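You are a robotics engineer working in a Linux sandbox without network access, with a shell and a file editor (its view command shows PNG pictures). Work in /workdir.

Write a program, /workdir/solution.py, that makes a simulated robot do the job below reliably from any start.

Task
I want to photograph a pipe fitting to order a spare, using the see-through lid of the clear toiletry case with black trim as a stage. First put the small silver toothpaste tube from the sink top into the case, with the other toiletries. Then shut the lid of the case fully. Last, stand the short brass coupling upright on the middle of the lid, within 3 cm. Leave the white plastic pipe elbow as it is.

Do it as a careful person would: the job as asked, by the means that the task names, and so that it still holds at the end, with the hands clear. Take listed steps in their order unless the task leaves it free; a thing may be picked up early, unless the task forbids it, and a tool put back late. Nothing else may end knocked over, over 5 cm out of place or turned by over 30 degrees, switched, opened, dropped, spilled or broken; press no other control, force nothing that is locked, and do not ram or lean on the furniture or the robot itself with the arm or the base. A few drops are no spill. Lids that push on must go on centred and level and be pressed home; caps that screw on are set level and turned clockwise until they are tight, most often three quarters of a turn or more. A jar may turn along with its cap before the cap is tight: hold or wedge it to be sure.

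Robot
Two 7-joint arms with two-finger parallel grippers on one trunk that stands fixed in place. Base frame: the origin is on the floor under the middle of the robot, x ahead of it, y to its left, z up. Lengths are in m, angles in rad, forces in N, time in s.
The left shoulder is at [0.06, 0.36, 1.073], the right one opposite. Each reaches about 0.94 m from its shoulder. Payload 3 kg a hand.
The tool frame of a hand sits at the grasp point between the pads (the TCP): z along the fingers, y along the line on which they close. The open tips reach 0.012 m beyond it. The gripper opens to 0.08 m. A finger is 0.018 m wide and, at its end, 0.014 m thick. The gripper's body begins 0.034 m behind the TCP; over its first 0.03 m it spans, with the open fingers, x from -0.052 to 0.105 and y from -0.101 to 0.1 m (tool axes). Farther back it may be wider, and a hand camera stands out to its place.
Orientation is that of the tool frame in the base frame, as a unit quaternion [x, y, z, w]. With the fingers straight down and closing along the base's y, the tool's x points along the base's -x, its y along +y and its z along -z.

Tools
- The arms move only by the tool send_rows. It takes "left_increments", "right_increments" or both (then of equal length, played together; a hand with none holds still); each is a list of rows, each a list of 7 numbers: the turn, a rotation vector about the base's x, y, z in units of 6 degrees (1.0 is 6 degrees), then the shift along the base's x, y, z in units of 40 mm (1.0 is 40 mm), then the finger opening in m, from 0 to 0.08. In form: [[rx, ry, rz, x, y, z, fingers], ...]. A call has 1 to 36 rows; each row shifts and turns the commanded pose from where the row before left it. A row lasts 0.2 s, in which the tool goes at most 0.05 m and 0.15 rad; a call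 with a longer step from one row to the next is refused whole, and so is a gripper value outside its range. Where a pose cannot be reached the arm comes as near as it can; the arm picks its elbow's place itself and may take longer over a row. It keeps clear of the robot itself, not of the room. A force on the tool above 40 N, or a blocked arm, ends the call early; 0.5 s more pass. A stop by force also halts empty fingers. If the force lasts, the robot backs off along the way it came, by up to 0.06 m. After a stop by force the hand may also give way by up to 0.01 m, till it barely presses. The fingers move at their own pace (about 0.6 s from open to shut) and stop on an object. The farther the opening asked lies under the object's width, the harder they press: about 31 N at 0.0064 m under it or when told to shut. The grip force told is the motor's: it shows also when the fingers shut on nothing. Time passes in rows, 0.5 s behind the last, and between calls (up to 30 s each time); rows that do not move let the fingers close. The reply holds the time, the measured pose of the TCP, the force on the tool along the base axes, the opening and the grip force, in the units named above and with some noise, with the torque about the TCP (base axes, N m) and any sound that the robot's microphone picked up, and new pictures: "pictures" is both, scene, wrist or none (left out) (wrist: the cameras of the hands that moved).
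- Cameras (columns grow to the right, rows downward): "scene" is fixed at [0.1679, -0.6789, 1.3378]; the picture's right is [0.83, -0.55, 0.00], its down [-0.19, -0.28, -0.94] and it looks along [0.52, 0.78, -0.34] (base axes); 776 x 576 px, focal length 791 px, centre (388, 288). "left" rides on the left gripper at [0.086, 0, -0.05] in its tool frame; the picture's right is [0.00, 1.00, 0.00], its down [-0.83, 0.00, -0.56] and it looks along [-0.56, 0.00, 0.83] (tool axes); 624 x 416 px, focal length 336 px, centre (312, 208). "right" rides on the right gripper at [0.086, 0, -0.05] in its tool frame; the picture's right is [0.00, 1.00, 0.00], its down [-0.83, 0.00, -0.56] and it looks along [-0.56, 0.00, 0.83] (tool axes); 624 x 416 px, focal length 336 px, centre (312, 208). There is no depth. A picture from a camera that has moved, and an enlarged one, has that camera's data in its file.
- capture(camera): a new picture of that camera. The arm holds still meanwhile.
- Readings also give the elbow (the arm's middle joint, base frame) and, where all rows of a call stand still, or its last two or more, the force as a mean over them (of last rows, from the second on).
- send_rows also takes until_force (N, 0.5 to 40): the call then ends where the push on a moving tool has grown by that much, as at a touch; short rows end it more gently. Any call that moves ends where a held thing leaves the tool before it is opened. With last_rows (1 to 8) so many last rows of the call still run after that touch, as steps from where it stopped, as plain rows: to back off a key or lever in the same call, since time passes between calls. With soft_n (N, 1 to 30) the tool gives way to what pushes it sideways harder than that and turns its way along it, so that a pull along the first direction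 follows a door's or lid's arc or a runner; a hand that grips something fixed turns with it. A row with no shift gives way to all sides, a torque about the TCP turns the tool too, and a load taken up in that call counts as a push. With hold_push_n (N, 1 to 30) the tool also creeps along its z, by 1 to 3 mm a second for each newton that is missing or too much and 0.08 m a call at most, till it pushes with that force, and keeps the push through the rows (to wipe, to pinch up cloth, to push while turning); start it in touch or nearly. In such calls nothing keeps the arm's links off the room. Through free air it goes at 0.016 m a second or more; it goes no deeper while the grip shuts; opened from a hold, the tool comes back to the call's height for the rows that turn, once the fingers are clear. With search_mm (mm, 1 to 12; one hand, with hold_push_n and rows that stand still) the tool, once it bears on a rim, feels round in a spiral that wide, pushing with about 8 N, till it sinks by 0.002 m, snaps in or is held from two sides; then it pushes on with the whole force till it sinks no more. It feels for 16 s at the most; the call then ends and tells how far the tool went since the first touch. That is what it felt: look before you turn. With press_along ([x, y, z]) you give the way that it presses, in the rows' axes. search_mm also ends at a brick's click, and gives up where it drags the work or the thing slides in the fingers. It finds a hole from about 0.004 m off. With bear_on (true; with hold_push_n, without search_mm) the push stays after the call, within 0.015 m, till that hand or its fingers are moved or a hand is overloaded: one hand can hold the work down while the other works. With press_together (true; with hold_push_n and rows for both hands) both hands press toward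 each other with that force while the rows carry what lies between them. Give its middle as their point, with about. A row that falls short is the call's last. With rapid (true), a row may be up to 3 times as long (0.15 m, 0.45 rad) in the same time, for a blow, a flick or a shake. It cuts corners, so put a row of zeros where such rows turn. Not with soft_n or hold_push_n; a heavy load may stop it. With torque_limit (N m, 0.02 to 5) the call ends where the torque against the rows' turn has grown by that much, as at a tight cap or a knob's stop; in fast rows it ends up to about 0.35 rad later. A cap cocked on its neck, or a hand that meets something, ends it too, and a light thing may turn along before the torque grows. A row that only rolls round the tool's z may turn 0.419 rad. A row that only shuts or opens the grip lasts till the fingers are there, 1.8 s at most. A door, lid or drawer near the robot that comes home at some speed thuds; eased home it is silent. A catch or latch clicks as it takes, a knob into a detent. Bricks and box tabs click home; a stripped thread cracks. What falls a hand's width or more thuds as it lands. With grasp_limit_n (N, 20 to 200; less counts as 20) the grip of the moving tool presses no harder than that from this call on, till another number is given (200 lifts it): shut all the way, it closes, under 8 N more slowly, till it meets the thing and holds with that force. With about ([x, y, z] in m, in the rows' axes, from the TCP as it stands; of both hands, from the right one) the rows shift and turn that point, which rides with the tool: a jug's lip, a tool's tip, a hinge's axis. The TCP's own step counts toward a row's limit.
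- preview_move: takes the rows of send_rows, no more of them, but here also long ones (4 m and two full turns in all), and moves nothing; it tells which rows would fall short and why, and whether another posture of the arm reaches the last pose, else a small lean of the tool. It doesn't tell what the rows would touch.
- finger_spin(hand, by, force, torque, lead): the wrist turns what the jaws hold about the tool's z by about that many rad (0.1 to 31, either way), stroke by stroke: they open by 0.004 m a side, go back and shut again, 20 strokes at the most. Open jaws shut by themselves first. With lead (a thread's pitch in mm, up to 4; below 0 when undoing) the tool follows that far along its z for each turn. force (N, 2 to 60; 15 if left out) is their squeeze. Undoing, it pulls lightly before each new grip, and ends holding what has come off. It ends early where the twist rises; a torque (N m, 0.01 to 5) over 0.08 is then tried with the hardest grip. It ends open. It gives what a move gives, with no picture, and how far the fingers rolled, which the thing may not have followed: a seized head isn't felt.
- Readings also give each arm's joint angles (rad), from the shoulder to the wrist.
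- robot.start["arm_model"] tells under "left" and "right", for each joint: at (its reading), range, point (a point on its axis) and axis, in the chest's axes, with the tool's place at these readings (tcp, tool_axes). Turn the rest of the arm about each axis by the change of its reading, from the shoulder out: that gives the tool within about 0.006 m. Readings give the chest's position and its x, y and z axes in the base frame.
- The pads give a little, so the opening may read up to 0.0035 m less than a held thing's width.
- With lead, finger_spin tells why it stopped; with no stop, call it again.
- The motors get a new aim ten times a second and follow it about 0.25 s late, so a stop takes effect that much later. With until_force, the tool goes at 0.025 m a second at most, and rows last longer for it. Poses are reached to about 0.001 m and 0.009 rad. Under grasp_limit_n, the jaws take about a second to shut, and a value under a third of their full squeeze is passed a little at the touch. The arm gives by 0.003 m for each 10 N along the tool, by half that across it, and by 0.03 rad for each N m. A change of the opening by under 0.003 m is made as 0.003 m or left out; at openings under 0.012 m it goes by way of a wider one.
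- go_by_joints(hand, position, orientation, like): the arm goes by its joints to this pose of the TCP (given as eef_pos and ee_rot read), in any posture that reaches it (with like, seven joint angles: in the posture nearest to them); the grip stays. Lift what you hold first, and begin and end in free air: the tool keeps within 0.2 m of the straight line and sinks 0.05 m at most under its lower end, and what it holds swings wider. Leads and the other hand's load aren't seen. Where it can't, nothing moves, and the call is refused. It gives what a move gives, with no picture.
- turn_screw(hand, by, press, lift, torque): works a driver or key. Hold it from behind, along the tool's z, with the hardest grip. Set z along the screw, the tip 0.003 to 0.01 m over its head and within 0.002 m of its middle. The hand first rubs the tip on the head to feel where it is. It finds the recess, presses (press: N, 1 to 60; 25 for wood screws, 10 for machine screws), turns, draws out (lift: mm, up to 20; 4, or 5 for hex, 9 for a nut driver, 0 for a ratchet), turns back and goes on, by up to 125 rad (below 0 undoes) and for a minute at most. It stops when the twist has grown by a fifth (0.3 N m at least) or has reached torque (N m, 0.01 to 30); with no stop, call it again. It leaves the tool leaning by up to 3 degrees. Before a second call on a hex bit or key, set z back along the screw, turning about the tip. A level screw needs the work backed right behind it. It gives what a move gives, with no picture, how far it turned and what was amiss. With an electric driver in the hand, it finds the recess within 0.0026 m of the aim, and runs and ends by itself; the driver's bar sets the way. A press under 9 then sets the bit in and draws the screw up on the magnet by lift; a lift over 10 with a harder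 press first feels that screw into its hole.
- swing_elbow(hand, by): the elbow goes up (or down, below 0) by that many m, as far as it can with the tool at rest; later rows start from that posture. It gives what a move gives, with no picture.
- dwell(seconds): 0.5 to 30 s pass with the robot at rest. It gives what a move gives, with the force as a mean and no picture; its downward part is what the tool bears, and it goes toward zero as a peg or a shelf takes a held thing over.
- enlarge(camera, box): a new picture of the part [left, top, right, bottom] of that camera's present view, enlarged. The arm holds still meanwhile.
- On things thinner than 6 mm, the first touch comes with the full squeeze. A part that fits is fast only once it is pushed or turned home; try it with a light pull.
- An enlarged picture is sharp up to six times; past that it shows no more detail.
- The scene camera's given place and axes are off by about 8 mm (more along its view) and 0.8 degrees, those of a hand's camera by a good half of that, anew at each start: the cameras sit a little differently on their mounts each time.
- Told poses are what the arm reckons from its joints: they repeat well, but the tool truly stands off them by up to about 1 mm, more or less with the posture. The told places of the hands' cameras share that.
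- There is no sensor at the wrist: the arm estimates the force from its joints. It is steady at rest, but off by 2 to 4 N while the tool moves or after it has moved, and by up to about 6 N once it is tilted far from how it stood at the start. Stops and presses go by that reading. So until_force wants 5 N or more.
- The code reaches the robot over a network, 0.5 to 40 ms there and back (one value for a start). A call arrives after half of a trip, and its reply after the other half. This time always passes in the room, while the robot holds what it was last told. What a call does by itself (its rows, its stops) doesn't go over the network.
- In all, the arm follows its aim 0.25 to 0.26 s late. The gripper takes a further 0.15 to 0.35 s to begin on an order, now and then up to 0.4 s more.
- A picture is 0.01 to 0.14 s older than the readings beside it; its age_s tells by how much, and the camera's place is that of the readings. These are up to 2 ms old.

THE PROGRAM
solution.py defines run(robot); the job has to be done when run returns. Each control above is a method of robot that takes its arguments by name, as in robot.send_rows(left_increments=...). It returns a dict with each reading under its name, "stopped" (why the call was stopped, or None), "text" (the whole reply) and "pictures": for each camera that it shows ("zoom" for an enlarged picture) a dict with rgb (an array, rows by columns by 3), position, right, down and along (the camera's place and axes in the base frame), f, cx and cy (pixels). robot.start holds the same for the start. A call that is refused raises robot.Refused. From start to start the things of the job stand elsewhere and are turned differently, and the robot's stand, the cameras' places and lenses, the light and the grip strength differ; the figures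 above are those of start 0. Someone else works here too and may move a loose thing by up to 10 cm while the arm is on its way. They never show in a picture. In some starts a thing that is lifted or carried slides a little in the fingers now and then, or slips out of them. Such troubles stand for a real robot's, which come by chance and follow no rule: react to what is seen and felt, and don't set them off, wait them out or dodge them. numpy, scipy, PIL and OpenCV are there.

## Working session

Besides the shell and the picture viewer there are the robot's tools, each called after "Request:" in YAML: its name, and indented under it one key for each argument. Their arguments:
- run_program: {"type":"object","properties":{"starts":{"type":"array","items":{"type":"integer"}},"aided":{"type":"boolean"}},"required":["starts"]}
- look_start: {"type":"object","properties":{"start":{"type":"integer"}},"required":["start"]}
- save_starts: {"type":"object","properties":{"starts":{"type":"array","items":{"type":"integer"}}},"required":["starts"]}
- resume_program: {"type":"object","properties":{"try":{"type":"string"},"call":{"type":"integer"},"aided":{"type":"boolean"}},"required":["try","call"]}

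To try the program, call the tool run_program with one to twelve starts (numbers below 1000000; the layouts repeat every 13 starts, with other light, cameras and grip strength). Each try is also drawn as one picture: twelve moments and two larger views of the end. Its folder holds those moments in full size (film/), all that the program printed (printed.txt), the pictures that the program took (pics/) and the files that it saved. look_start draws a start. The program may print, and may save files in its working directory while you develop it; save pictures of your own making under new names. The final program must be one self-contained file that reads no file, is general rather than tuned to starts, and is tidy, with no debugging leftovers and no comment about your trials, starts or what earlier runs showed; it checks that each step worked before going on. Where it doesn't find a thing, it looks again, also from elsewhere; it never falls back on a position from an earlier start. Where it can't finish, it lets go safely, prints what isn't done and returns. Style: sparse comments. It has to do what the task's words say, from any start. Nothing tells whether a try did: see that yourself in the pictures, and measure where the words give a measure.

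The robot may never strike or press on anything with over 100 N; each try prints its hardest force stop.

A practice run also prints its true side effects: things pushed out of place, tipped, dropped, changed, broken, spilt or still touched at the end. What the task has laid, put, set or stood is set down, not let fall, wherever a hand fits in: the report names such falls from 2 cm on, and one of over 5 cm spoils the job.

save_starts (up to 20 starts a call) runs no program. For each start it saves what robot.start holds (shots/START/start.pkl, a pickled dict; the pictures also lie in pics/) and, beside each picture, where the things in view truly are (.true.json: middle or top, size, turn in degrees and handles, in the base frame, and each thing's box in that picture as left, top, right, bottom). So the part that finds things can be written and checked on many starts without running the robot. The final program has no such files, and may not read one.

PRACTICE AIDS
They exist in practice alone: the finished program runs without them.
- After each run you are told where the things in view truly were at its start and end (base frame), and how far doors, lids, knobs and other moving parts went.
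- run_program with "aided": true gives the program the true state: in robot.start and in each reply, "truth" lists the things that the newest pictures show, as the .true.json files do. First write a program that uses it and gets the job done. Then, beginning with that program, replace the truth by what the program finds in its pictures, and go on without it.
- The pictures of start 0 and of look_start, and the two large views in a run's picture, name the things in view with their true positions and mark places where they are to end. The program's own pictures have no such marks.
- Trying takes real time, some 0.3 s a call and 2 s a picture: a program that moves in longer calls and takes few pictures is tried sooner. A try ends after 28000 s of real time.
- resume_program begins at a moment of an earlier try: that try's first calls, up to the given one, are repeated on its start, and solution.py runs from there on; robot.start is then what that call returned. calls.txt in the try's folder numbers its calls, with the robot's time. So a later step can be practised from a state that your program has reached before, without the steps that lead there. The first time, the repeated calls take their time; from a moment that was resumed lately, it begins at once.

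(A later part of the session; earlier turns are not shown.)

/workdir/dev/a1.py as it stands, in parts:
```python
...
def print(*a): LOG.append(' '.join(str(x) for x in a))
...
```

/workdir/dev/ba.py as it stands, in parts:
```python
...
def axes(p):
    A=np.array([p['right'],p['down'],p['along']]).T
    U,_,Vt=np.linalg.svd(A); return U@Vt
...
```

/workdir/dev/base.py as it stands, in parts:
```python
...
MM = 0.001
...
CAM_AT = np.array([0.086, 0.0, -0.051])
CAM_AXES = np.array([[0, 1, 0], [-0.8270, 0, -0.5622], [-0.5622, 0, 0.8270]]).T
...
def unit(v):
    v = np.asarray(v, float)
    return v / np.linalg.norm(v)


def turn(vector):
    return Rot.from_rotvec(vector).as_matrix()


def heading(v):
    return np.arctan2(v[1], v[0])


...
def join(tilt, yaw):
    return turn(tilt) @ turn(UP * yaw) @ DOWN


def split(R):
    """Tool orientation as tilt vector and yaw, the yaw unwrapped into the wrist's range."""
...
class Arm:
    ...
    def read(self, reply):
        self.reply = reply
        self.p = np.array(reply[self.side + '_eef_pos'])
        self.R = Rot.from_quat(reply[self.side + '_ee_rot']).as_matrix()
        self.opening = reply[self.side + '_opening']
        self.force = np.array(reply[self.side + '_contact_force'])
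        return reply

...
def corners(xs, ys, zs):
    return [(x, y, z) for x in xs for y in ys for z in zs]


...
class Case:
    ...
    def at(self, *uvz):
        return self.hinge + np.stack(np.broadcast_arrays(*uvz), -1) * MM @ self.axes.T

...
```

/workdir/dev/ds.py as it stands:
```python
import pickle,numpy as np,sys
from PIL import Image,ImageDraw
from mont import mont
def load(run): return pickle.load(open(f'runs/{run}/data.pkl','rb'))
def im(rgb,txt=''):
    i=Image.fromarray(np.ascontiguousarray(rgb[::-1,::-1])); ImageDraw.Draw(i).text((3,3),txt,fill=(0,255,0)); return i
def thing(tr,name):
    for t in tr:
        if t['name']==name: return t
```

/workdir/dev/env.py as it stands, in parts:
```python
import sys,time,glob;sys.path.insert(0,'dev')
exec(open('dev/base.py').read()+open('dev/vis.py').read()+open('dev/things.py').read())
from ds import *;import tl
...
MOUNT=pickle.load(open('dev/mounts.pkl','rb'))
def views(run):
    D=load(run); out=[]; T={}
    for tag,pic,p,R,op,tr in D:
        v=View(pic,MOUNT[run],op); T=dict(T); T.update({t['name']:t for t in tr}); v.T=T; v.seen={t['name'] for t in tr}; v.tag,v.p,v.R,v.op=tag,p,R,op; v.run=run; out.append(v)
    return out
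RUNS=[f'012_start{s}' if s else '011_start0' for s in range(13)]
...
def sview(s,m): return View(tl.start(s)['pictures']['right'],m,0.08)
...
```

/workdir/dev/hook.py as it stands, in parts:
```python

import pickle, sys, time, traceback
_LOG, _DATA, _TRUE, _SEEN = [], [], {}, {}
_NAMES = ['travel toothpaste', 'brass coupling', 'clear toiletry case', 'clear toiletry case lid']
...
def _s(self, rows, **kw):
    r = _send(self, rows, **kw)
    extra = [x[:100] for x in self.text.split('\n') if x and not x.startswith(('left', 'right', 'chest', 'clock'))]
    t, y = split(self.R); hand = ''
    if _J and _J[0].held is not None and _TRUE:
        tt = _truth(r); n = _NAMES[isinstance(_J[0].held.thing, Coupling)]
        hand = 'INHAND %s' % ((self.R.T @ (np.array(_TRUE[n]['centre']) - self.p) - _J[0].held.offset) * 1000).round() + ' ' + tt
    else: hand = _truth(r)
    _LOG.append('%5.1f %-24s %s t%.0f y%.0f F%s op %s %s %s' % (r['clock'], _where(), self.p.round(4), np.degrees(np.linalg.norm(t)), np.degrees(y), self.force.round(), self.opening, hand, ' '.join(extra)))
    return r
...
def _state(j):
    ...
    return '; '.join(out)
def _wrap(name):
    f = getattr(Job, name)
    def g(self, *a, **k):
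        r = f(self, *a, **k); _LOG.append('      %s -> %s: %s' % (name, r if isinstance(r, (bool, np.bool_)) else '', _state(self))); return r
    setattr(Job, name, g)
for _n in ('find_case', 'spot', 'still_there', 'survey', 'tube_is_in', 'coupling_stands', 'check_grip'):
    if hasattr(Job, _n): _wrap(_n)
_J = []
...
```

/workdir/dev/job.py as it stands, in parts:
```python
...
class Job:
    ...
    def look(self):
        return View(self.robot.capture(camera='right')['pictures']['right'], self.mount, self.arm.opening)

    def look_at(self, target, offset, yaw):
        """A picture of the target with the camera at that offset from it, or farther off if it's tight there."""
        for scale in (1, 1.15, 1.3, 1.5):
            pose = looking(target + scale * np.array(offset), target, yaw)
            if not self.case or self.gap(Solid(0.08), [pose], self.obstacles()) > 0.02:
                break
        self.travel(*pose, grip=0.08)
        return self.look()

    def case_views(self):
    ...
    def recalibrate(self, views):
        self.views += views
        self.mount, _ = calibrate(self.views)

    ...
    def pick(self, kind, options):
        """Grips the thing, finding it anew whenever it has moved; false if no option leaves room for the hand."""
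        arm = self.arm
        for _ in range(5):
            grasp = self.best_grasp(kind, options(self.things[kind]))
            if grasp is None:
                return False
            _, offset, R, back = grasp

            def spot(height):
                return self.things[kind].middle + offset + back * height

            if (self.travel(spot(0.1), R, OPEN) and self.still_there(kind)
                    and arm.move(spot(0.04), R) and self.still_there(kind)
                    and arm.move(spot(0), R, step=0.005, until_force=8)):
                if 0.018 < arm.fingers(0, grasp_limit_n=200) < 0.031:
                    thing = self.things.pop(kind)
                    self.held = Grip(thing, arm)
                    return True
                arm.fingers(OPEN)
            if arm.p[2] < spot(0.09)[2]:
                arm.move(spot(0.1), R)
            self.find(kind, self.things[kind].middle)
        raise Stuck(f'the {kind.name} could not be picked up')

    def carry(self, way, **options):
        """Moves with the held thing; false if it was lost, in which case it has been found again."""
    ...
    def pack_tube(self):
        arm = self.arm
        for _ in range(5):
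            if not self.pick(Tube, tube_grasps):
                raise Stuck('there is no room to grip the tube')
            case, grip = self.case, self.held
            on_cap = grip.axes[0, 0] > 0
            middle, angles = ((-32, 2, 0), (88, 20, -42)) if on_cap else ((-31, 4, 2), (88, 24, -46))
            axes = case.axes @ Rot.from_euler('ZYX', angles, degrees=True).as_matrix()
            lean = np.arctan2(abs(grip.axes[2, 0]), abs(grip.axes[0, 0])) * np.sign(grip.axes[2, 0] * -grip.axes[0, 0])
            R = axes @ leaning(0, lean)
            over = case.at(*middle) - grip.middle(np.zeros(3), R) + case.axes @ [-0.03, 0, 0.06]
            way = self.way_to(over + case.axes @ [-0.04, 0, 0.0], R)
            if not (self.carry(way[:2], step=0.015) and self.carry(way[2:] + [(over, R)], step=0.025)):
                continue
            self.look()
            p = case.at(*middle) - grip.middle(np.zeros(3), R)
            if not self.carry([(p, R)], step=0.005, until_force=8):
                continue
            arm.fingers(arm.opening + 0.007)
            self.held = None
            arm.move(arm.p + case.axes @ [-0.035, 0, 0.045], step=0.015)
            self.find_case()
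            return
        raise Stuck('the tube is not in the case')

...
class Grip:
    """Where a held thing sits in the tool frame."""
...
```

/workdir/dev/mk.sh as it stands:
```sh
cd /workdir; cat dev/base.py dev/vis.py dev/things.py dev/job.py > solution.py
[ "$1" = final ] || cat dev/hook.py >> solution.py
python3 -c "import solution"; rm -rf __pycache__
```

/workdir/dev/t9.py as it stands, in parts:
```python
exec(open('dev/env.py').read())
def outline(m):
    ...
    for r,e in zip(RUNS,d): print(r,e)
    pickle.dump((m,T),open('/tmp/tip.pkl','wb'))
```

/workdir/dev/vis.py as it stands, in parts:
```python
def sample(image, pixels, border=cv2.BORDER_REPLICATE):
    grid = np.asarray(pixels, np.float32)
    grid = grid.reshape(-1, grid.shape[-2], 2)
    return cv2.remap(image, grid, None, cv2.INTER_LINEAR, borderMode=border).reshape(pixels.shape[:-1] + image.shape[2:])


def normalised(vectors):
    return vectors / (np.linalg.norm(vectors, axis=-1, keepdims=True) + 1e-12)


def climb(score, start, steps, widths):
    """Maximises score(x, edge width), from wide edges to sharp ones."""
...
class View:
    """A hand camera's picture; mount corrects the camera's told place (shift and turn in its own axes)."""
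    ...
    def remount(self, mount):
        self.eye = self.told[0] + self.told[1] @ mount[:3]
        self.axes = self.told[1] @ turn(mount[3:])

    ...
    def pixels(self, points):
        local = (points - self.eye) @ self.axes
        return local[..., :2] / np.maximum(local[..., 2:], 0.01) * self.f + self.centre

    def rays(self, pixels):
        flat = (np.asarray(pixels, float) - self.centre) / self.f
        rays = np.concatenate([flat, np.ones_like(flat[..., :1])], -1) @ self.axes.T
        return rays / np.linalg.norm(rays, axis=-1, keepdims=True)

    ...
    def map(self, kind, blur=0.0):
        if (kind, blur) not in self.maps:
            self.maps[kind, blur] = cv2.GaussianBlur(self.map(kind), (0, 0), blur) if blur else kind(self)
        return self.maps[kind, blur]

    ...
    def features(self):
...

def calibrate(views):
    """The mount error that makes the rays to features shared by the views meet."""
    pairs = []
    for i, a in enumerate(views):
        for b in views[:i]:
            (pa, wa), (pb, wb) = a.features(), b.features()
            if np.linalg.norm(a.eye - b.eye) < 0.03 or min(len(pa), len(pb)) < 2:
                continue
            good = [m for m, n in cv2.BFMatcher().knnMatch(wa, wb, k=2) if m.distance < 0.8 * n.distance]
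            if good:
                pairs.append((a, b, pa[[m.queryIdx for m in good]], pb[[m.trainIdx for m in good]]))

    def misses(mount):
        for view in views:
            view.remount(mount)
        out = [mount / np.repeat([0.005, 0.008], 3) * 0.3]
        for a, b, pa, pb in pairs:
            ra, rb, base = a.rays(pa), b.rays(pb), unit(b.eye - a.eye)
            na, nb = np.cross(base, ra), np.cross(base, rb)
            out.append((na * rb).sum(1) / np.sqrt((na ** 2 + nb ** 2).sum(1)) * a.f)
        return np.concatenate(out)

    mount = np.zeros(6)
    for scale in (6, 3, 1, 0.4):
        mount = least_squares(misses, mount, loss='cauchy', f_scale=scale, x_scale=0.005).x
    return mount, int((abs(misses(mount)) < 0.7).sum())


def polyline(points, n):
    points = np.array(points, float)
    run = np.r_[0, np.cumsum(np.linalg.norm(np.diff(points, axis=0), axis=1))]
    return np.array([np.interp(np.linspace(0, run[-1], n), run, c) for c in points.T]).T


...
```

View /tmp/a.png

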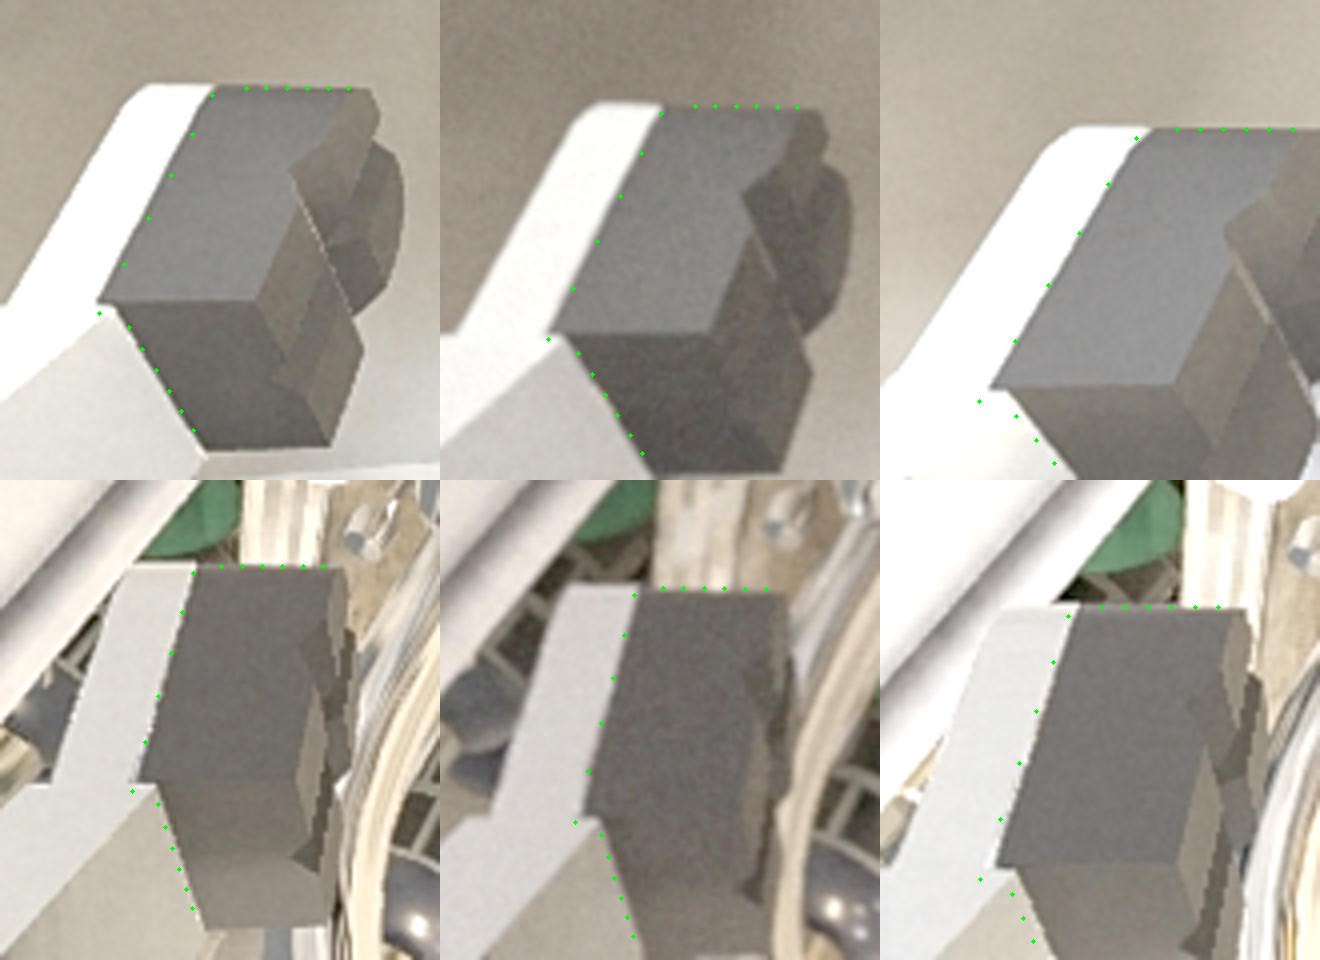

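```bash
cd /workdir; cat > dev/t10.py <<'E'
exec(open('dev/env.py').read())
np.set_printoptions(precision=2)
for r in (RUNS[0],RUNS[5]):
    print(np.array([v.R.T@(v.told[0]-v.p)*1e3 for v in views(r)])[:8].T)
m0,T=pickle.load(open('/tmp/tip.pkl','rb'))
def edges(m):
    x,y,y2,yb,zn,zt=m
    return [((x,y,8),(x,y2,zn+1.5)),((x-2.5,yb,zn),(x-13,yb,zn)),((x-1,2,zt),(x-1,y-2,zt))]
def lines(v,m,mount):
    v.remount(mount); R=v.told[1]@CAM_AXES.T; out=[]
    for side in (1,-1):
        px=lambda P: v.pixels(v.told[0]+((np.array(P)*MM+[0,v.opening/2,0])*[1,side,1]-CAM_AT)@R.T)
        for e in edges(m):
            l=px(np.linspace(*e,6)); n=unit(l[-1]-l[0])@[[0,1],[-1,0]]; n=n*np.sign(n@(l[0]-px((6,5,2))))
            out.append((l,n))
    return out
S={r:[v for v in views(r) if v.tag in('survey','overlid','placed','overbar','above')] for r in RUNS}
m=np.array([8.7,10,10,9.1,-5.5,11.4])
for it in range(2):
    obs={}
    for r in RUNS:
        for v in S[r]:
            g=cv2.GaussianBlur(v.rgb.astype(np.float32).mean(2),(0,0),0.7); o=[]
            for l,n in lines(v,m,T[r]):
                s=np.arange(-4,4.01,0.125); prof=sample(g,l[:,None]+s[:,None]*n); d=prof[:,8:]-prof[:,:-8]; k=d.argmax(1)
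                ok=(d.max(1)>12)&(l[:,1]<410)&(k>0)&(k<d.shape[1]-1)
                o.append((l+s[4:-4][k][:,None]*n,ok))
            obs[id(v)]=o
    def res(x):
        out=[]; mm=x[:6]; ts=x[6:].reshape(-1,3)
        for r,t in zip(RUNS,ts):
            mount=np.r_[t*MM,MOUNT[r][3:]]
            for v in S[r]:
                for (l,n),(q,ok) in zip(lines(v,mm,mount),obs[id(v)]): out.append(((q-l)@n)*ok)
            out.append((t-MOUNT[r][:3]/MM)*0.3)
        return np.concatenate(out)
    sol=least_squares(res,np.r_[m,np.ravel([T[r][:3]/MM for r in RUNS])],loss='soft_l1',f_scale=0.5,max_nfev=6)
    m=sol.x[:6]
    for r,t in zip(RUNS,sol.x[6:].reshape(-1,3)): T[r][:3]=t*MM
    d=np.array([(T[r]-MOUNT[r])[:3] for r in RUNS])*1000
    print(m,np.median(abs(sol.fun)),d.mean(0),d.std(0))
print(d.T)
pickle.dump((m,T),open('/tmp/tip2.pkl','wb'))
E
time python3 dev/t10.py
```

```text
[[ 85.24  85.92  85.66  85.27  85.29  86.07  85.55  85.86]
 [  0.63   0.3   -0.42   0.12  -0.21  -0.84   0.17  -0.27]
 [-51.17 -50.64 -51.36 -51.02 -51.22 -50.2  -50.85 -51.12]]
[[ 87.29  86.89  85.78  86.89  86.98  85.57  86.9   86.61]
 [  0.02  -0.07   0.75   0.34   0.39   0.12   0.67   0.92]
 [-50.63 -50.71 -50.83 -51.17 -51.43 -51.83 -50.94 -50.73]]
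[ 9.68  9.4   9.41  8.13 -5.98 10.24] 0.16452097650402447 [-0.09 -0.74 -0.43] [0.49 0.49 0.35]
[ 8.82  9.39  9.43  8.02 -6.18 10.19] 0.15846785307818428 [-0.08  0.   -0.  ] [0.49 0.49 0.34]
[[-0.12  0.14 -0.5   0.42  0.97 -0.57  0.49 -0.88 -0.25 -0.52 -0.07 -0.31  0.15]
 [-0.25  0.77  0.3  -0.48  0.93 -0.81 -0.53 -0.08 -0.35  0.33  0.08 -0.05  0.2 ]
 [-0.1  -0.43 -0.52 -0.01  0.14 -0.59  0.59  0.15 -0.2   0.35  0.21  0.33  0.07]]
real	0m12.241s
user	0m12.938s
sys	0m0.136s
```

```bash
cd /workdir; python3 - <<'E'
s=open('dev/vis.py').read()
a=s.index('def calibrate(views):'); b=s.index('def polyline(')
new='''def tip_edges(opening):
    """Points on the outline of the black fingertips, each with a point just outside it, in the camera's axes."""
    edges = [((8.8, 9.4, 8), (8.8, 9.4, -4.7), (0, 1, 0)), ((6.3, 8, -6.2), (-4.2, 8, -6.2), (0, 1, 0)),
             ((7.8, 2, 10.2), (7.8, 7.4, 10.2), (0, 0, 1))]
    points = np.hstack([[np.linspace(a, b, 6), np.linspace(a, b, 6) + out] for a, b, out in edges]) * MM
    points[..., 1] += opening / 2
    return np.hstack([points, points * [1, -1, 1]]) @ CAM_AXES


def shared_features(views):
    pairs = []
    for i, a in enumerate(views):
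        for b in views[:i]:
            (pa, wa), (pb, wb) = a.features(), b.features()
            if np.linalg.norm(a.eye - b.eye) < 0.03 or min(len(pa), len(pb)) < 2:
                continue
            good = [m for m, n in cv2.BFMatcher().knnMatch(wa, wb, k=2) if m.distance < 0.8 * n.distance]
            if good:
                pairs.append((a, b, pa[[m.queryIdx for m in good]], pb[[m.trainIdx for m in good]]))
    return pairs


def calibrate(views):
    """The camera's mount error: its shift from where the fingertips show, its turn from features seen twice."""
    told, pairs = -CAM_AT @ CAM_AXES, shared_features(views)
    tips, image = tip_edges(np.mean([v.opening for v in views])), np.mean([v.map(dark) for v in views], 0)

    def tip_match(tcp, width):
        local = tips @ turn(spin) + np.reshape(tcp, (-1, 1, 1, 3))
        edge, outside = np.moveaxis(local[..., :2] / local[..., 2:] * views[0].f + views[0].centre, 1, 0)
        outward, smooth = normalised(outside - edge) * width, cv2.GaussianBlur(image, (0, 0), 0.5 * width)
        return np.clip(sample(smooth, edge - outward) - sample(smooth, edge + outward), -1, 1).mean(-1)

    def misses(spin):
        for view in views:
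            view.remount(np.r_[told - turn(spin) @ tcp, spin])
        out = [spin / 0.03]
        for a, b, pa, pb in pairs:
            ra, rb, base = a.rays(pa), b.rays(pb), unit(b.eye - a.eye)
            na, nb = np.cross(base, ra), np.cross(base, rb)
            out.append((na * rb).sum(1) / np.sqrt((na ** 2 + nb ** 2).sum(1)) * a.f)
        return np.concatenate(out)

    spin = np.zeros(3)
    places = told + np.array(corners(*[np.linspace(-0.021, 0.021, 29)] * 3))
    tcp = places[tip_match(places, 5).argmax()]
    for scale in (6, 3, 1, 0.4):
        tcp, _ = climb(lambda x, width: tip_match(x, width)[0], tcp, np.full(3, 0.0003), [np.clip(scale, 1.3, 3)])
        spin = least_squares(misses, spin, loss='cauchy', f_scale=scale, x_scale=0.005).x
    misses(spin)
    return np.r_[told - turn(spin) @ tcp, spin]


'''
open('dev/vis.py','w').write(s[:a]+new+s[b:])
E
cat > /tmp/a.py <<'E'
exec(open('dev/env.py').read())
m,T=pickle.load(open('/tmp/tip2.pkl','rb'))
for s,r in enumerate(RUNS):
    V=views(r); t=time.time()
    a=calibrate([sview(s,np.zeros(6)),V[0],V[2]]); b=calibrate([sview(s,np.zeros(6))]+V[:3]+[v for v in V if v.tag=='case'])
    print(r,(a-T[r])*1000,(b-T[r])*1000,'%.1f'%(time.time()-t))
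D=load('014_start3'); V=[sview(3,np.zeros(6))]+[View(d[1],np.zeros(6),d[4]) for d in D[:4]]
print((calibrate(V[:3])-T[RUNS[3]])*1000,(calibrate(V)-T[RUNS[3]])*1000)
E
python3 /tmp/a.py
```

```text
011_start0 [ 0.  -0.1  0.1 -0.3 -0.6 -0.4] [-0.  -0.1  0.  -0.1  0.3  0.2] 0.9
012_start1 [-0.   0.1 -0.1  1.3 -0.2 -1.1] [-0.  -0.  -0.1  1.  -0.2 -1.5] 0.9
012_start2 [ 0.1 -0.2  0.  -1.3  0.7  4.8] [-0.1 -0.1 -0.1  0.3  1.   1.3] 0.8
012_start3 [-0.1  0.   0.1 -0.8 -0.1 -2.9] [-0.1 -0.   0.2 -1.6 -0.2 -3.3] 0.8
012_start4 [ 0.3  0.1 -0.1  2.1 -2.9  1.3] [ 0.1  0.2 -0.2  2.7 -2.5 -2.9] 0.9
012_start5 [-0.3 -0.5  0.1 -4.9  2.3  0.5] [-0.1 -0.5  0.1 -3.6  1.7  2.5] 0.9
012_start6 [ 0.1  0.   0.   0.9 -1.1  0.2] [ 0.1 -0.   0.1  0.7 -1.5 -0.3] 0.8
012_start7 [-0.4 -0.2  0.2 -0.6  2.3 -1.9] [-0.3 -0.2  0.2 -0.8  2.6  0.1] 0.9
012_start8 [-0.5 -0.1 -0.  -0.8  2.4 -5.6] [-0.1 -0.2  0.  -1.6  0.9  0.6] 0.9
012_start9 [-0.2 -0.1 -0.  -0.1  1.9 -0.9] [-0.2 -0.1 -0.  -0.   1.6 -0.4] 0.9
012_start10 [-0.1  0.1 -0.1  0.9  0.6 -0.9] [-0.   0.  -0.1  0.7  0.2  0.2] 0.9
012_start11 [-0.3  0.  -0.  -0.   2.  -1. ] [-0.2 -0.1 -0.  -0.4  1.4 -0.1] 0.9
012_start12 [ 0.1 -0.  -0.1  0.4 -0.7  1.7] [ 0.  -0.  -0.1  0.3 -0.6 -0.2] 0.9
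[ 0.3  0.1  0.1  0.1 -2.7 -1.7] [-0.   0.   0.1 -0.6 -0.6 -3.5]
```

```bash
cd /workdir; python3 - <<'E'
s=open('dev/job.py').read()
s=s.replace("self.mount, _ = calibrate(self.views)","self.mount = calibrate(self.views)")
s=s.replace("""            self.look()
            p = case.at(*middle)""","""            self.look()
            p = case.at(*middle)""")
s=s.replace("""                    self.held = Grip(thing, arm)
""","""                    self.held = Grip(thing, arm)
                    self.look()
""")
s=s.replace("self.carry(way[:2], step=0.015) and self.carry","self.carry(way[:2], step=0.015) and self.look() and self.carry")
open('dev/job.py','w').write(s)
s=open('dev/hook.py').read()
s=s.replace("""        hand = 'INHAND %s' % ((self.R.T @ (np.array(_TRUE[n]['centre']) - self.p) - _J[0].held.offset) * 1000).round() + ' ' + tt""",
"""        A = self.R @ _J[0].held.axes; k = 0 if n == _NAMES[1] else 2
        hand = 'INHAND %s exp %.0f %.0f' % (((self.R.T @ (np.array(_TRUE[n]['centre']) - self.p) - _J[0].held.offset) * 1000).round(), np.degrees(heading(A[:, 0])), np.degrees(np.arccos(np.clip(A[2, k], -1, 1)))) + ' ' + tt""")
s=s.replace("import pickle, sys, time, traceback","import pickle, sys, time, traceback\nnp.set_printoptions(suppress=True)")
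s=s.replace("""def _wrap(name):
    f = getattr(Job, name)
    def g(self, *a, **k):
        r = f(self, *a, **k); _LOG.append('      %s -> %s: %s' % (name, r if isinstance(r, (bool, np.bool_)) else '', _state(self))); return r""",
"""def _wrap(name):
    f = getattr(Job, name)
    def g(self, *a, **k):
        r = f(self, *a, **k); new = [x for x in _state(self).split('; ') if _SEEN.get(x[:4]) != x]
        for x in new: _SEEN[x[:4]] = x
        _LOG.append('      %s -> %s: %s' % (name, r if isinstance(r, (bool, np.bool_, float)) else '', '; '.join(new))); return r""")
open('dev/hook.py','w').write(s)
E
sh dev/mk.sh
```

```text
(no output)
```

Request:
run_program:
  starts: [3,8,10,16,21,23,24,14]
  aided: true

```text
start 3: the simulator could not run this start; take another

start 8: the program ran to its end; ended at 111 s after 46 calls; force stops 0; side effects: none; picture: runs/015_start8/film.png
truly, at the start (base frame, m): travel toothpaste middle [0.639, 0.042, 0.855], turned -60.0 degrees; clear toiletry case middle [0.765, 0.052, 0.907], turned -77.0 degrees; clear toiletry case lid middle [0.804, 0.084, 0.993], turned to 92.3 degrees (shut 0.0, open 95.0); brass coupling middle [0.506, 0.076, 0.861], turned 158.0 degrees; small hairbrush middle [0.737, 0.057, 0.9], turned -78.0 degrees; sink cold tap middle [0.832, 0.247, 0.927], turned to 0.0 degrees (shut 0.0, open 80.0); travel spray middle [0.738, 0.066, 0.876], turned -73.0 degrees; toothbrush case middle [0.768, 0.077, 0.889], turned -72.0 degrees; sink hot tap middle [0.832, 0.365, 0.927], turned to 0.0 degrees (shut 0.0, open 80.0); pop-up rod middle [0.858, 0.306, 0.926], slid to -0.0 (shut 0.0, open 0.03); soap dispenser pump middle [0.806, 0.512, 1.002], slid to -0.0 (shut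 0.0, open 0.014)
truly, at the end (base frame, m): travel toothpaste middle [0.777, 0.076, 0.925], turned 107.0 degrees; clear toiletry case middle [0.77, 0.053, 0.907], turned -78.0 degrees; clear toiletry case lid middle [0.763, 0.075, 0.967], turned to -0.0 degrees (shut 0.0, open 95.0); brass coupling middle [0.506, 0.076, 0.861], turned 158.0 degrees; small hairbrush middle [0.742, 0.06, 0.9], turned -78.0 degrees; toothbrush case middle [0.774, 0.079, 0.889], turned -73.0 degrees; travel spray middle [0.744, 0.068, 0.876], turned -74.0 degrees; sink cold tap middle [0.832, 0.247, 0.927], turned to 0.0 degrees (shut 0.0, open 80.0); bathroom window middle [0.956, -0.133, 1.246], slid to 0.0 (shut 0.0, open 0.46); pop-up rod middle [0.858, 0.306, 0.926], slid to -0.0 (shut 0.0, open 0.03); sink hot tap middle [0.832, 0.365, 0.927], turned to 0.0 degrees (shut 0.0, open 80.0); shower curtain middle [0.372, 0.702, 1.049], its own corners [[0.069, 0.702, 0.171], [0.705, 0.687, 0.171], [0.68, 0.727, 1.93], [0.1, 0.767, 1.93]], 3% lying open
truly, parts that move: clear toiletry case lid turns from 0 (shut) to 95 (open) degrees: 92.3 at the start, -0 to 92.4 on the way, -0 at the end; sink cold tap turns from 0 (shut) to 80 (open) degrees: 0 at the start, 0 to 0 on the way, 0 at the end; sink hot tap turns from 0 (shut) to 80 (open) degrees: 0 at the start, 0 to 0 on the way, 0 at the end; pop-up rod slides from 0 (shut) to 30 (open) mm: -0 at the start, -0 to -0 on the way, -0 at the end; soap dispenser pump slides from 0 (shut) to 14 (open) mm: -0 at the start, -0 to -0 on the way, -0 at the end; bathroom window slides from 0 (shut) to 460 (open) mm: 0 at the start, 0 to 0 on the way, 0 at the end; air freshener can button slides from 0 (shut) to 4 (open) mm: -0 at the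 start, -0 to -0 on the way, -0 at the end; pop-up stopper slides from 0 (shut) to 12 (open) mm: 0 at the start, 0 to 0 on the way, 0 at the end
Not done: there is no room to grip the coupling

start 10: the simulator could not run this start; take another

start 16: the simulator could not run this start; take another

start 21: the program ran to its end; ended at 140 s after 65 calls; force stops 0; side effects: none; picture: runs/015_start21/film.png
truly, at the start (base frame, m): travel toothpaste middle [0.639, 0.042, 0.855], turned -60.0 degrees; clear toiletry case middle [0.765, 0.052, 0.907], turned -77.0 degrees; clear toiletry case lid middle [0.804, 0.084, 0.993], turned to 92.3 degrees (shut 0.0, open 95.0); brass coupling middle [0.506, 0.076, 0.861], turned 158.0 degrees; air freshener can button middle [0.453, -0.457, 0.968], slid to -0.0 (shut 0.0, open 0.004); artificial boxwood middle [0.461, -0.276, 0.824], turned -95.0 degrees; artificial cactus middle [0.476, -0.196, 0.872], turned -94.0 degrees; bathroom window middle [0.956, -0.133, 1.246], slid to 0.0 (shut 0.0, open 0.46); artificial ivy middle [0.483, -0.35, 0.821], turned -94.0 degrees; seagrass basket middle [0.477, -0.266, 0.807], turned -95.0 degrees; small hairbrush middle [0.737, 0.057, 0.9], turned -78.0 degrees; wipes canister lid middle [0.432, -0.542, 0.953], turned to -0.0 degrees (shut 0.0, open 120.0)
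truly, at the end (base frame, m): travel toothpaste middle [0.787, 0.084, 0.925], turned 103.0 degrees; clear toiletry case middle [0.77, 0.053, 0.907], turned -77.0 degrees; clear toiletry case lid middle [0.763, 0.074, 0.967], turned to -0.0 degrees (shut 0.0, open 95.0); brass coupling middle [0.766, 0.072, 0.996], turned 157.0 degrees; small hairbrush middle [0.742, 0.058, 0.9], turned -77.0 degrees; toothbrush case middle [0.773, 0.078, 0.889], turned -72.0 degrees; travel spray middle [0.743, 0.067, 0.876], turned -72.0 degrees; bathroom window middle [0.956, -0.133, 1.246], slid to 0.0 (shut 0.0, open 0.46); sink cold tap middle [0.832, 0.246, 0.927], turned to 0.0 degrees (shut 0.0, open 80.0); pop-up rod middle [0.858, 0.306, 0.926], slid to -0.0 (shut 0.0, open 0.03); sink hot tap middle [0.832, 0.365, 0.927], turned to 0.0 degrees (shut 0.0, open 80.0); shower curtain middle [0.372, 0.701, 1.049], its own corners [[0.069, 0.702, 0.171], [0.705, 0.687, 0.171], [0.68, 0.727, 1.93], [0.1, 0.767, 1.93]], 3% lying open; artificial cactus middle [0.476, -0.196, 0.872], turned -94.0 degrees
truly, parts that move: clear toiletry case lid turns from 0 (shut) to 95 (open) degrees: 92.3 at the start, -0 to 92.3 on the way, -0 at the end; air freshener can button slides from 0 (shut) to 4 (open) mm: -0 at the start, -0 to -0 on the way, -0 at the end; bathroom window slides from 0 (shut) to 460 (open) mm: 0 at the start, 0 to 0 on the way, 0 at the end; wipes canister lid turns from 0 (shut) to 120 (open) degrees: -0 at the start, -0 to -0 on the way, -0 at the end; sink cold tap turns from 0 (shut) to 80 (open) degrees: 0 at the start, 0 to 0 on the way, 0 at the end; pop-up rod slides from 0 (shut) to 30 (open) mm: -0 at the start, -0 to -0 on the way, -0 at the end;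 sink hot tap turns from 0 (shut) to 80 (open) degrees: 0 at the start, 0 to 0 on the way, 0 at the end; pop-up stopper slides from 0 (shut) to 12 (open) mm: 0 at the start, 0 to 0 on the way, 0 at the end

start 23: the simulator could not run this start; take another

start 24: the simulator could not run this start; take another

start 14: the program ran to its end; ended at 139 s after 68 calls; force stops 0; side effects: none; picture: runs/015_start14/film.png
truly, at the start (base frame, m): travel toothpaste middle [0.528, -0.056, 0.855], turned 179.0 degrees; clear toiletry case middle [0.715, 0.002, 0.907], turned -77.0 degrees; clear toiletry case lid middle [0.754, 0.034, 0.993], turned to 92.3 degrees (shut 0.0, open 95.0); brass coupling middle [0.624, -0.009, 0.861], turned 157.0 degrees; sink cold tap middle [0.782, 0.196, 0.927], turned to 0.0 degrees (shut 0.0, open 80.0); sink hot tap middle [0.782, 0.315, 0.927], turned to 0.0 degrees (shut 0.0, open 80.0); pop-up rod middle [0.808, 0.256, 0.926], slid to -0.0 (shut 0.0, open 0.03); soap dispenser pump middle [0.756, 0.462, 1.002], slid to -0.0 (shut 0.0, open 0.014); small hairbrush middle [0.687, 0.007, 0.9], turned -78.0 degrees; toothbrush case middle [0.718, 0.027, 0.889], turned -72.0 degrees; travel spray middle [0.688, 0.016, 0.876], turned -73.0 degrees; bathroom window middle [0.906, -0.183, 1.246], slid to 0.0 (shut 0.0, open 0.46); oval sponge middle [0.773, 0.381, 0.877]
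truly, at the end (base frame, m): travel toothpaste middle [0.724, 0.024, 0.925], turned -88.0 degrees; clear toiletry case middle [0.718, 0.002, 0.907], turned -77.0 degrees; clear toiletry case lid middle [0.711, 0.024, 0.967], turned to -0.0 degrees (shut 0.0, open 95.0); brass coupling middle [0.712, 0.024, 0.996], turned 157.0 degrees; small hairbrush middle [0.689, 0.008, 0.9], turned -78.0 degrees; toothbrush case middle [0.721, 0.028, 0.889], turned -72.0 degrees; travel spray middle [0.69, 0.016, 0.876], turned -73.0 degrees; bathroom window middle [0.906, -0.183, 1.246], slid to 0.0 (shut 0.0, open 0.46); sink cold tap middle [0.782, 0.196, 0.927], turned to 0.0 degrees (shut 0.0, open 80.0); pop-up rod middle [0.808, 0.256, 0.926], slid to -0.0 (shut 0.0, open 0.03); shower curtain middle [0.322, 0.651, 1.049], its own corners [[0.019, 0.652, 0.171], [0.655, 0.637, 0.171], [0.63, 0.677, 1.93], [0.05, 0.717, 1.93]], 3% lying open; sink hot tap middle [0.782, 0.315, 0.927], turned to 0.0 degrees (shut 0.0, open 80.0); artificial cactus middle [0.426, -0.246, 0.872], turned -94.0 degrees
truly, parts that move: clear toiletry case lid turns from 0 (shut) to 95 (open) degrees: 92.3 at the start, 0 to 92.4 on the way, -0 at the end; sink cold tap turns from 0 (shut) to 80 (open) degrees: 0 at the start, 0 to 0 on the way, 0 at the end; sink hot tap turns from 0 (shut) to 80 (open) degrees: 0 at the start, 0 to 0 on the way, 0 at the end; pop-up rod slides from 0 (shut) to 30 (open) mm: -0 at the start, -0 to -0 on the way, -0 at the end; soap dispenser pump slides from 0 (shut) to 14 (open) mm: -0 at the start, -0 to -0 on the way, -0 at the end; bathroom window slides from 0 (shut) to 460 (open) mm: 0 at the start, 0 to 0 on the way, 0 at the end; pop-up stopper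 slides from 0 (shut) to 12 (open) mm: 0 at the start, 0 to 0 on the way, 0 at the end; right vanity door turns from 0 (shut) to 105 (open) degrees: 0 at the start, 0 to 0 on the way, 0 at the end
```

```bash
cd /workdir; ls -la runs | tail -12; for s in 3 10 16 23 24; do echo == $s; ls runs/015_start$s 2>&1; tail -3 runs/015_start$s/printed.txt 2>/dev/null; tail -3 runs/015_start$s/calls.txt 2>/dev/null; done; free -m; df -h /workdir /tmp | cat; du -sh runs; dmesg 2>/dev/null | tail -3; cat /sys/fs/cgroup/memory.events 2>/dev/null; cat /sys/fs/cgroup/memory.peak 2>/dev/null
```

```text
drwxr-xr-x  4 agent agent 4096 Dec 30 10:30 012_start8
drwxr-xr-x  4 agent agent 4096 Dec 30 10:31 012_start9
drwxr-xr-x  4 agent agent 4096 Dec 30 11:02 013_start3
drwxr-xr-x  4 agent agent 4096 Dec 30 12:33 014_start3
drwxr-xr-x  4 agent agent 4096 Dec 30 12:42 015_start10
drwxr-xr-x  4 agent agent 4096 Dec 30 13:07 015_start14
drwxr-xr-x  4 agent agent 4096 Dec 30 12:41 015_start16
drwxr-xr-x  4 agent agent 4096 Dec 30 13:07 015_start21
drwxr-xr-x  4 agent agent 4096 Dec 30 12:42 015_start23
drwxr-xr-x  4 agent agent 4096 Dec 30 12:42 015_start24
drwxr-xr-x  4 agent agent 4096 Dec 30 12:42 015_start3
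drwxr-xr-x  4 agent agent 4096 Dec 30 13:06 015_start8
== 3
pics
printed.txt
solution.py
== 10
pics
printed.txt
solution.py
== 16
pics
printed.txt
solution.py
== 23
pics
printed.txt
solution.py
== 24
pics
printed.txt
solution.py
               total        used        free      shared  buff/cache   available
Mem:            3984         340        3589          13         273        3644
Swap:              0           0           0
Filesystem      Size  Used Avail Use% Mounted on
/dev/vda        252G  2.1G   80G   3% /
/dev/vda        252G  2.1G   80G   3% /
612M	runs
```

```bash
cd /workdir; cut -c1-230 runs/015_start21/log.txt
```

```text
toothpaste [0.639, 0.042, 0.855] -60.0 0 | case [0.765, 0.052, 0.907] -77.0 0 | lid 92.3 [0.794, 0.079, 0.957] | coupling [0.506, 0.076, 0.861] 158.0 0
  1.6 survey                   [0.3993 0.3807 1.32  ] t0 y0 F[-0. -0. -0.] op 0.0801  
  4.0 overview<find_case       [ 0.5131 -0.0012  1.2227] t20 y0 F[-0.  1. -0.] op 0.0801  
      pic 0 
  7.7 overview<find_case       [ 0.5944 -0.0949  1.1824] t16 y79 F[-1.  0.  0.] op 0.0801  
      pic 1 
      find_case -> : case [0.794  0.0777 0.9585] 12.6 92.5 m0.59 ERR [-0.  -1.3  1.5] 0.2
 11.0 case_views<survey        [0.7379 0.0003 1.1166] t6 y70 F[ 0. -1.  0.] op 0.0801  
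      pic 2 
 13.3 case_views<survey        [0.6952 0.0547 1.1217] t3 y12 F[ 2. -2.  1.] op 0.0801  
      pic 3 
      find_case -> : case [0.7935 0.0783 0.9583] 12.8 92.1 m0.55 ERR [-0.5 -0.7  1.3] -0.2
      spot -> True: Tube [0.639  0.0411 0.8559] [-60.   0.] m0.47 ERR [ 0.  -0.9  0.9]
      spot -> True: Coupling [0.506  0.0746 0.8617] [ 0. 90.] m0.55 ERR [ 0.  -1.4  0.7]
      survey -> : Tube [0.6391 0.0411 0.8558] [-60.   0.] m0.47 ERR [ 0.1 -0.9  0.8]; Coupling [0.506  0.0745 0.8618] [ 0. 90.] m0.54 ERR [ 0.  -1.5  0.8]
 20.7 pick<pack_tube           [0.6115 0.0895 0.971 ] t14 y-60 F[ 1. -2.  0.] op 0.046  
      pic 4 
      still_there -> True: Tube [0.6388 0.0413 0.8558] [-60.   0.] m0.50 ERR [-0.2 -0.7  0.8]
 21.8 pick<pack_tube           [0.6115 0.0885 0.911 ] t14 y-60 F[-1. -1.  0.] op 0.046  
      pic 5 
      still_there -> True: Tube [0.6394 0.0404 0.8558] [-60.   0.] m0.44 ERR [ 0.4 -1.6  0.8]
 24.1 pick<pack_tube           [0.6127 0.0884 0.8725] t14 y-60 F[ 0. -0.  3.] op 0.046  
 25.7 pick<pack_tube           [0.6129 0.0885 0.8729] t14 y-60 F[ 1. -2.  4.] op 0.0257 toothpaste [0.641, 0.043, 0.855] -61.0 0 
      pic 6 
 27.0 carry<pack_tube          [0.5915 0.0852 0.8872] t14 y-60 F[ 2. -1. -1.] op 0.0257 INHAND [ 1. -3.  1.] exp -60 0 toothpaste [0.619, 0.039, 0.87] -61.0 0 
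      pic 7 
 34.5 carry<pack_tube          [0.7293 0.0205 1.053 ] t51 y111 F[ 1. -2.  1.] op 0.0257 INHAND [ 0. -2.  1.] exp 100 63 toothpaste [0.735, 0.068, 1.021] 100.0 62 
      pic 8 toothpaste [0.734, 0.068, 1.021] 100.0 62
 41.6 carry<pack_tube          [0.759  0.0292 0.9933] t50 y112 F[ 2. -2.  0.] op 0.0257 INHAND [ 1. -1.  1.] exp 101 62 toothpaste [0.763, 0.076, 0.961] 101.0 62 
 43.0 pack_tube                [0.7588 0.0294 0.9933] t50 y112 F[ 2. -2.  1.] op 0.0328 INHAND [-16.   8.  37.] exp 101 62 toothpaste [0.782, 0.082, 0.925] 103.0 0 
 44.5 pack_tube                [0.725  0.0219 1.038 ] t50 y112 F[ 2. -1. -1.] op 0.0328  
 47.2 case_views<find_case     [0.7374 0.0002 1.1168] t6 y70 F[ 0. -0. -2.] op 0.0796  
      pic 9 
 50.0 case_views<find_case     [0.6956 0.0548 1.1219] t3 y13 F[ 1. -1. -1.] op 0.0796  
      pic 10 
      find_case -> : case [0.7935 0.0781 0.9578] 12.8 92.2 m0.52 ERR [-0.5 -0.9  0.8] -0.1
 53.9 swing_lid<shut_lid       [0.7793 0.0705 1.0987] t22 y103 F[ 0. -2. -0.] op 0.0354  
      pic 11 
 87.0 swing_lid<shut_lid       [0.7879 0.0721 1.0454] t22 y103 F[ 0. -2. -0.] op 0.0354  
 88.9 swing_lid<shut_lid       [0.7879 0.072  1.0455] t22 y103 F[ 1. -2. -0.] op 0.0174 lid 90.5 [0.794, 0.079, 0.957] 
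 94.4 swing_lid<shut_lid       [0.7217 0.0569 1.0081] t48 y103 F[ 5. -2.  4.] op 0.0156 toothpaste [0.779, 0.081, 0.925] 103.0 0 | case [0.763, 0.051, 0.907] -77.0 0 | lid 38.6 [0.791, 0.078, 0.957] 
 95.9 swing_lid<shut_lid       [0.7216 0.0567 1.0064] t48 y103 F[ 2. -3.  1.] op 0.0296 case [0.762, 0.051, 0.907] -77.0 0 | lid 38.4 [0.791, 0.078, 0.957] 
 97.2 swing_lid<shut_lid       [0.7014 0.0524 1.0216] t48 y103 F[ 2. -1. -0.] op 0.0296  
 98.9 press_lid<shut_lid       [0.7111 0.0543 1.0343] t20 y103 F[ 1. -2. -1.] op 0.0  
      pic 12 
102.7 press_lid<shut_lid       [0.704  0.0527 0.9725] t20 y103 F[ 1. -1.  4.] op 0.0 toothpaste [0.785, 0.083, 0.925] 103.0 0 | case [0.768, 0.052, 0.908] -77.0 0 | lid 2.5 [0.797, 0.08, 0.957] 
104.1 press_lid<shut_lid       [0.704  0.0527 0.9718] t20 y103 F[-0. -2.  6.] op 0.0 toothpaste [0.784, 0.083, 0.925] 103.0 0 | lid 2.3 [0.796, 0.08, 0.957] 
105.2 press_lid<shut_lid       [0.7041 0.0527 0.9702] t20 y103 F[-1. -2.  8.] op 0.0 toothpaste [0.785, 0.083, 0.925] 103.0 0 | lid 2.1 [0.796, 0.08, 0.957] 
106.3 press_lid<shut_lid       [0.7054 0.053  0.9702] t20 y103 F[-2. -3. 11.] op 0.0 toothpaste [0.786, 0.083, 0.925] 103.0 0 | case [0.769, 0.053, 0.907] -77.0 0 | lid 1.7 [0.797, 0.08, 0.957] 
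107.6 press_lid<shut_lid       [0.7052 0.0531 0.9673] t20 y103 F[-3. -2. 13.] op 0.0 toothpaste [0.786, 0.084, 0.925] 103.0 0 | lid -0.0 [0.798, 0.08, 0.957] heard: click
109.1 press_lid<shut_lid       [0.6899 0.0481 1.0015] t19 y103 F[ 1. -1. -0.] op 0.0 toothpaste [0.787, 0.084, 0.925] 103.0 0 | case [0.77, 0.053, 0.907] -77.0 0 
111.0 case_views<find_case     [0.7379 0.0005 1.1158] t6 y70 F[-0. -1.  0.] op 0.0801  
      pic 13 
113.8 case_views<find_case     [0.6957 0.0554 1.12  ] t3 y13 F[ 2. -2. -0.] op 0.0801  
      pic 14 
      find_case -> : case [0.7975 0.0792 0.9574] 13.3 -0.1 m0.42 ERR [-0.5 -0.8  0.4] -0.1
116.5 pick<stand_coupling      [0.4716 0.0666 0.9629] t20 y13 F[ 2. -2.  3.] op 0.046  
      pic 15 
      still_there -> True: Coupling [0.5057 0.0753 0.8618] [ 0. 90.] m0.80 ERR [-0.3 -0.7  0.8]
118.0 pick<stand_coupling      [0.4927 0.0731 0.9055] t20 y13 F[ 1. -3.  1.] op 0.046  
      pic 16 
      still_there -> True: Coupling [0.5053 0.0755 0.8618] [ 0. 90.] m0.85 ERR [-0.7 -0.5  0.8]
120.6 pick<stand_coupling      [0.5057 0.0742 0.8667] t20 y14 F[ 1. -1.  1.] op 0.046  
121.9 pick<stand_coupling      [0.5057 0.0742 0.867 ] t20 y14 F[ 1. -1.  1.] op 0.0218 coupling [0.506, 0.074, 0.861] 157.0 1 
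      pic 17 
125.5 carry<stand_coupling     [0.6645 0.0478 0.8823] t20 y14 F[ 1. -2. -0.] op 0.0218 INHAND [-0.  0.  1.] exp -1 0 coupling [0.665, 0.048, 0.876] 157.0 1 
      pic 18 
128.5 carry<stand_coupling     [0.7639 0.0725 1.0172] t20 y14 F[ 0. -2. -1.] op 0.0218 INHAND [-1.  0.  1.] exp -1 0 coupling [0.765, 0.073, 1.011] 157.0 1 
      pic 19 
131.6 carry<stand_coupling     [0.7652 0.0717 1.0015] t20 y13 F[ 1. -2.  2.] op 0.0218 INHAND [-1.  0.  1.] exp 40 0 coupling [0.766, 0.072, 0.996] 157.0 0 stopped in row 10 (right hand): the force on the tool changed by as much a
132.9 stand_coupling           [0.7652 0.0718 1.0015] t20 y13 F[ 1. -1.  2.] op 0.046 INHAND [-1.  0.  1.] exp 40 0  
134.4 stand_coupling           [0.7452 0.0669 1.0581] t20 y13 F[ 1. -1. -0.] op 0.046  
      pic 20 
136.1 case_views<find_case     [0.6988 0.056  1.1208] t3 y13 F[ 0. -0. -0.] op 0.0798  
      pic 21 
138.9 case_views<find_case     [0.7429 0.0007 1.1154] t6 y71 F[-2. -1. -1.] op 0.0798  
      pic 22 
      find_case -> : case [0.7975 0.0789 0.9578] 13.3 -0.1 m0.42 ERR [-0.5 -1.1  0.8] -0.1
```

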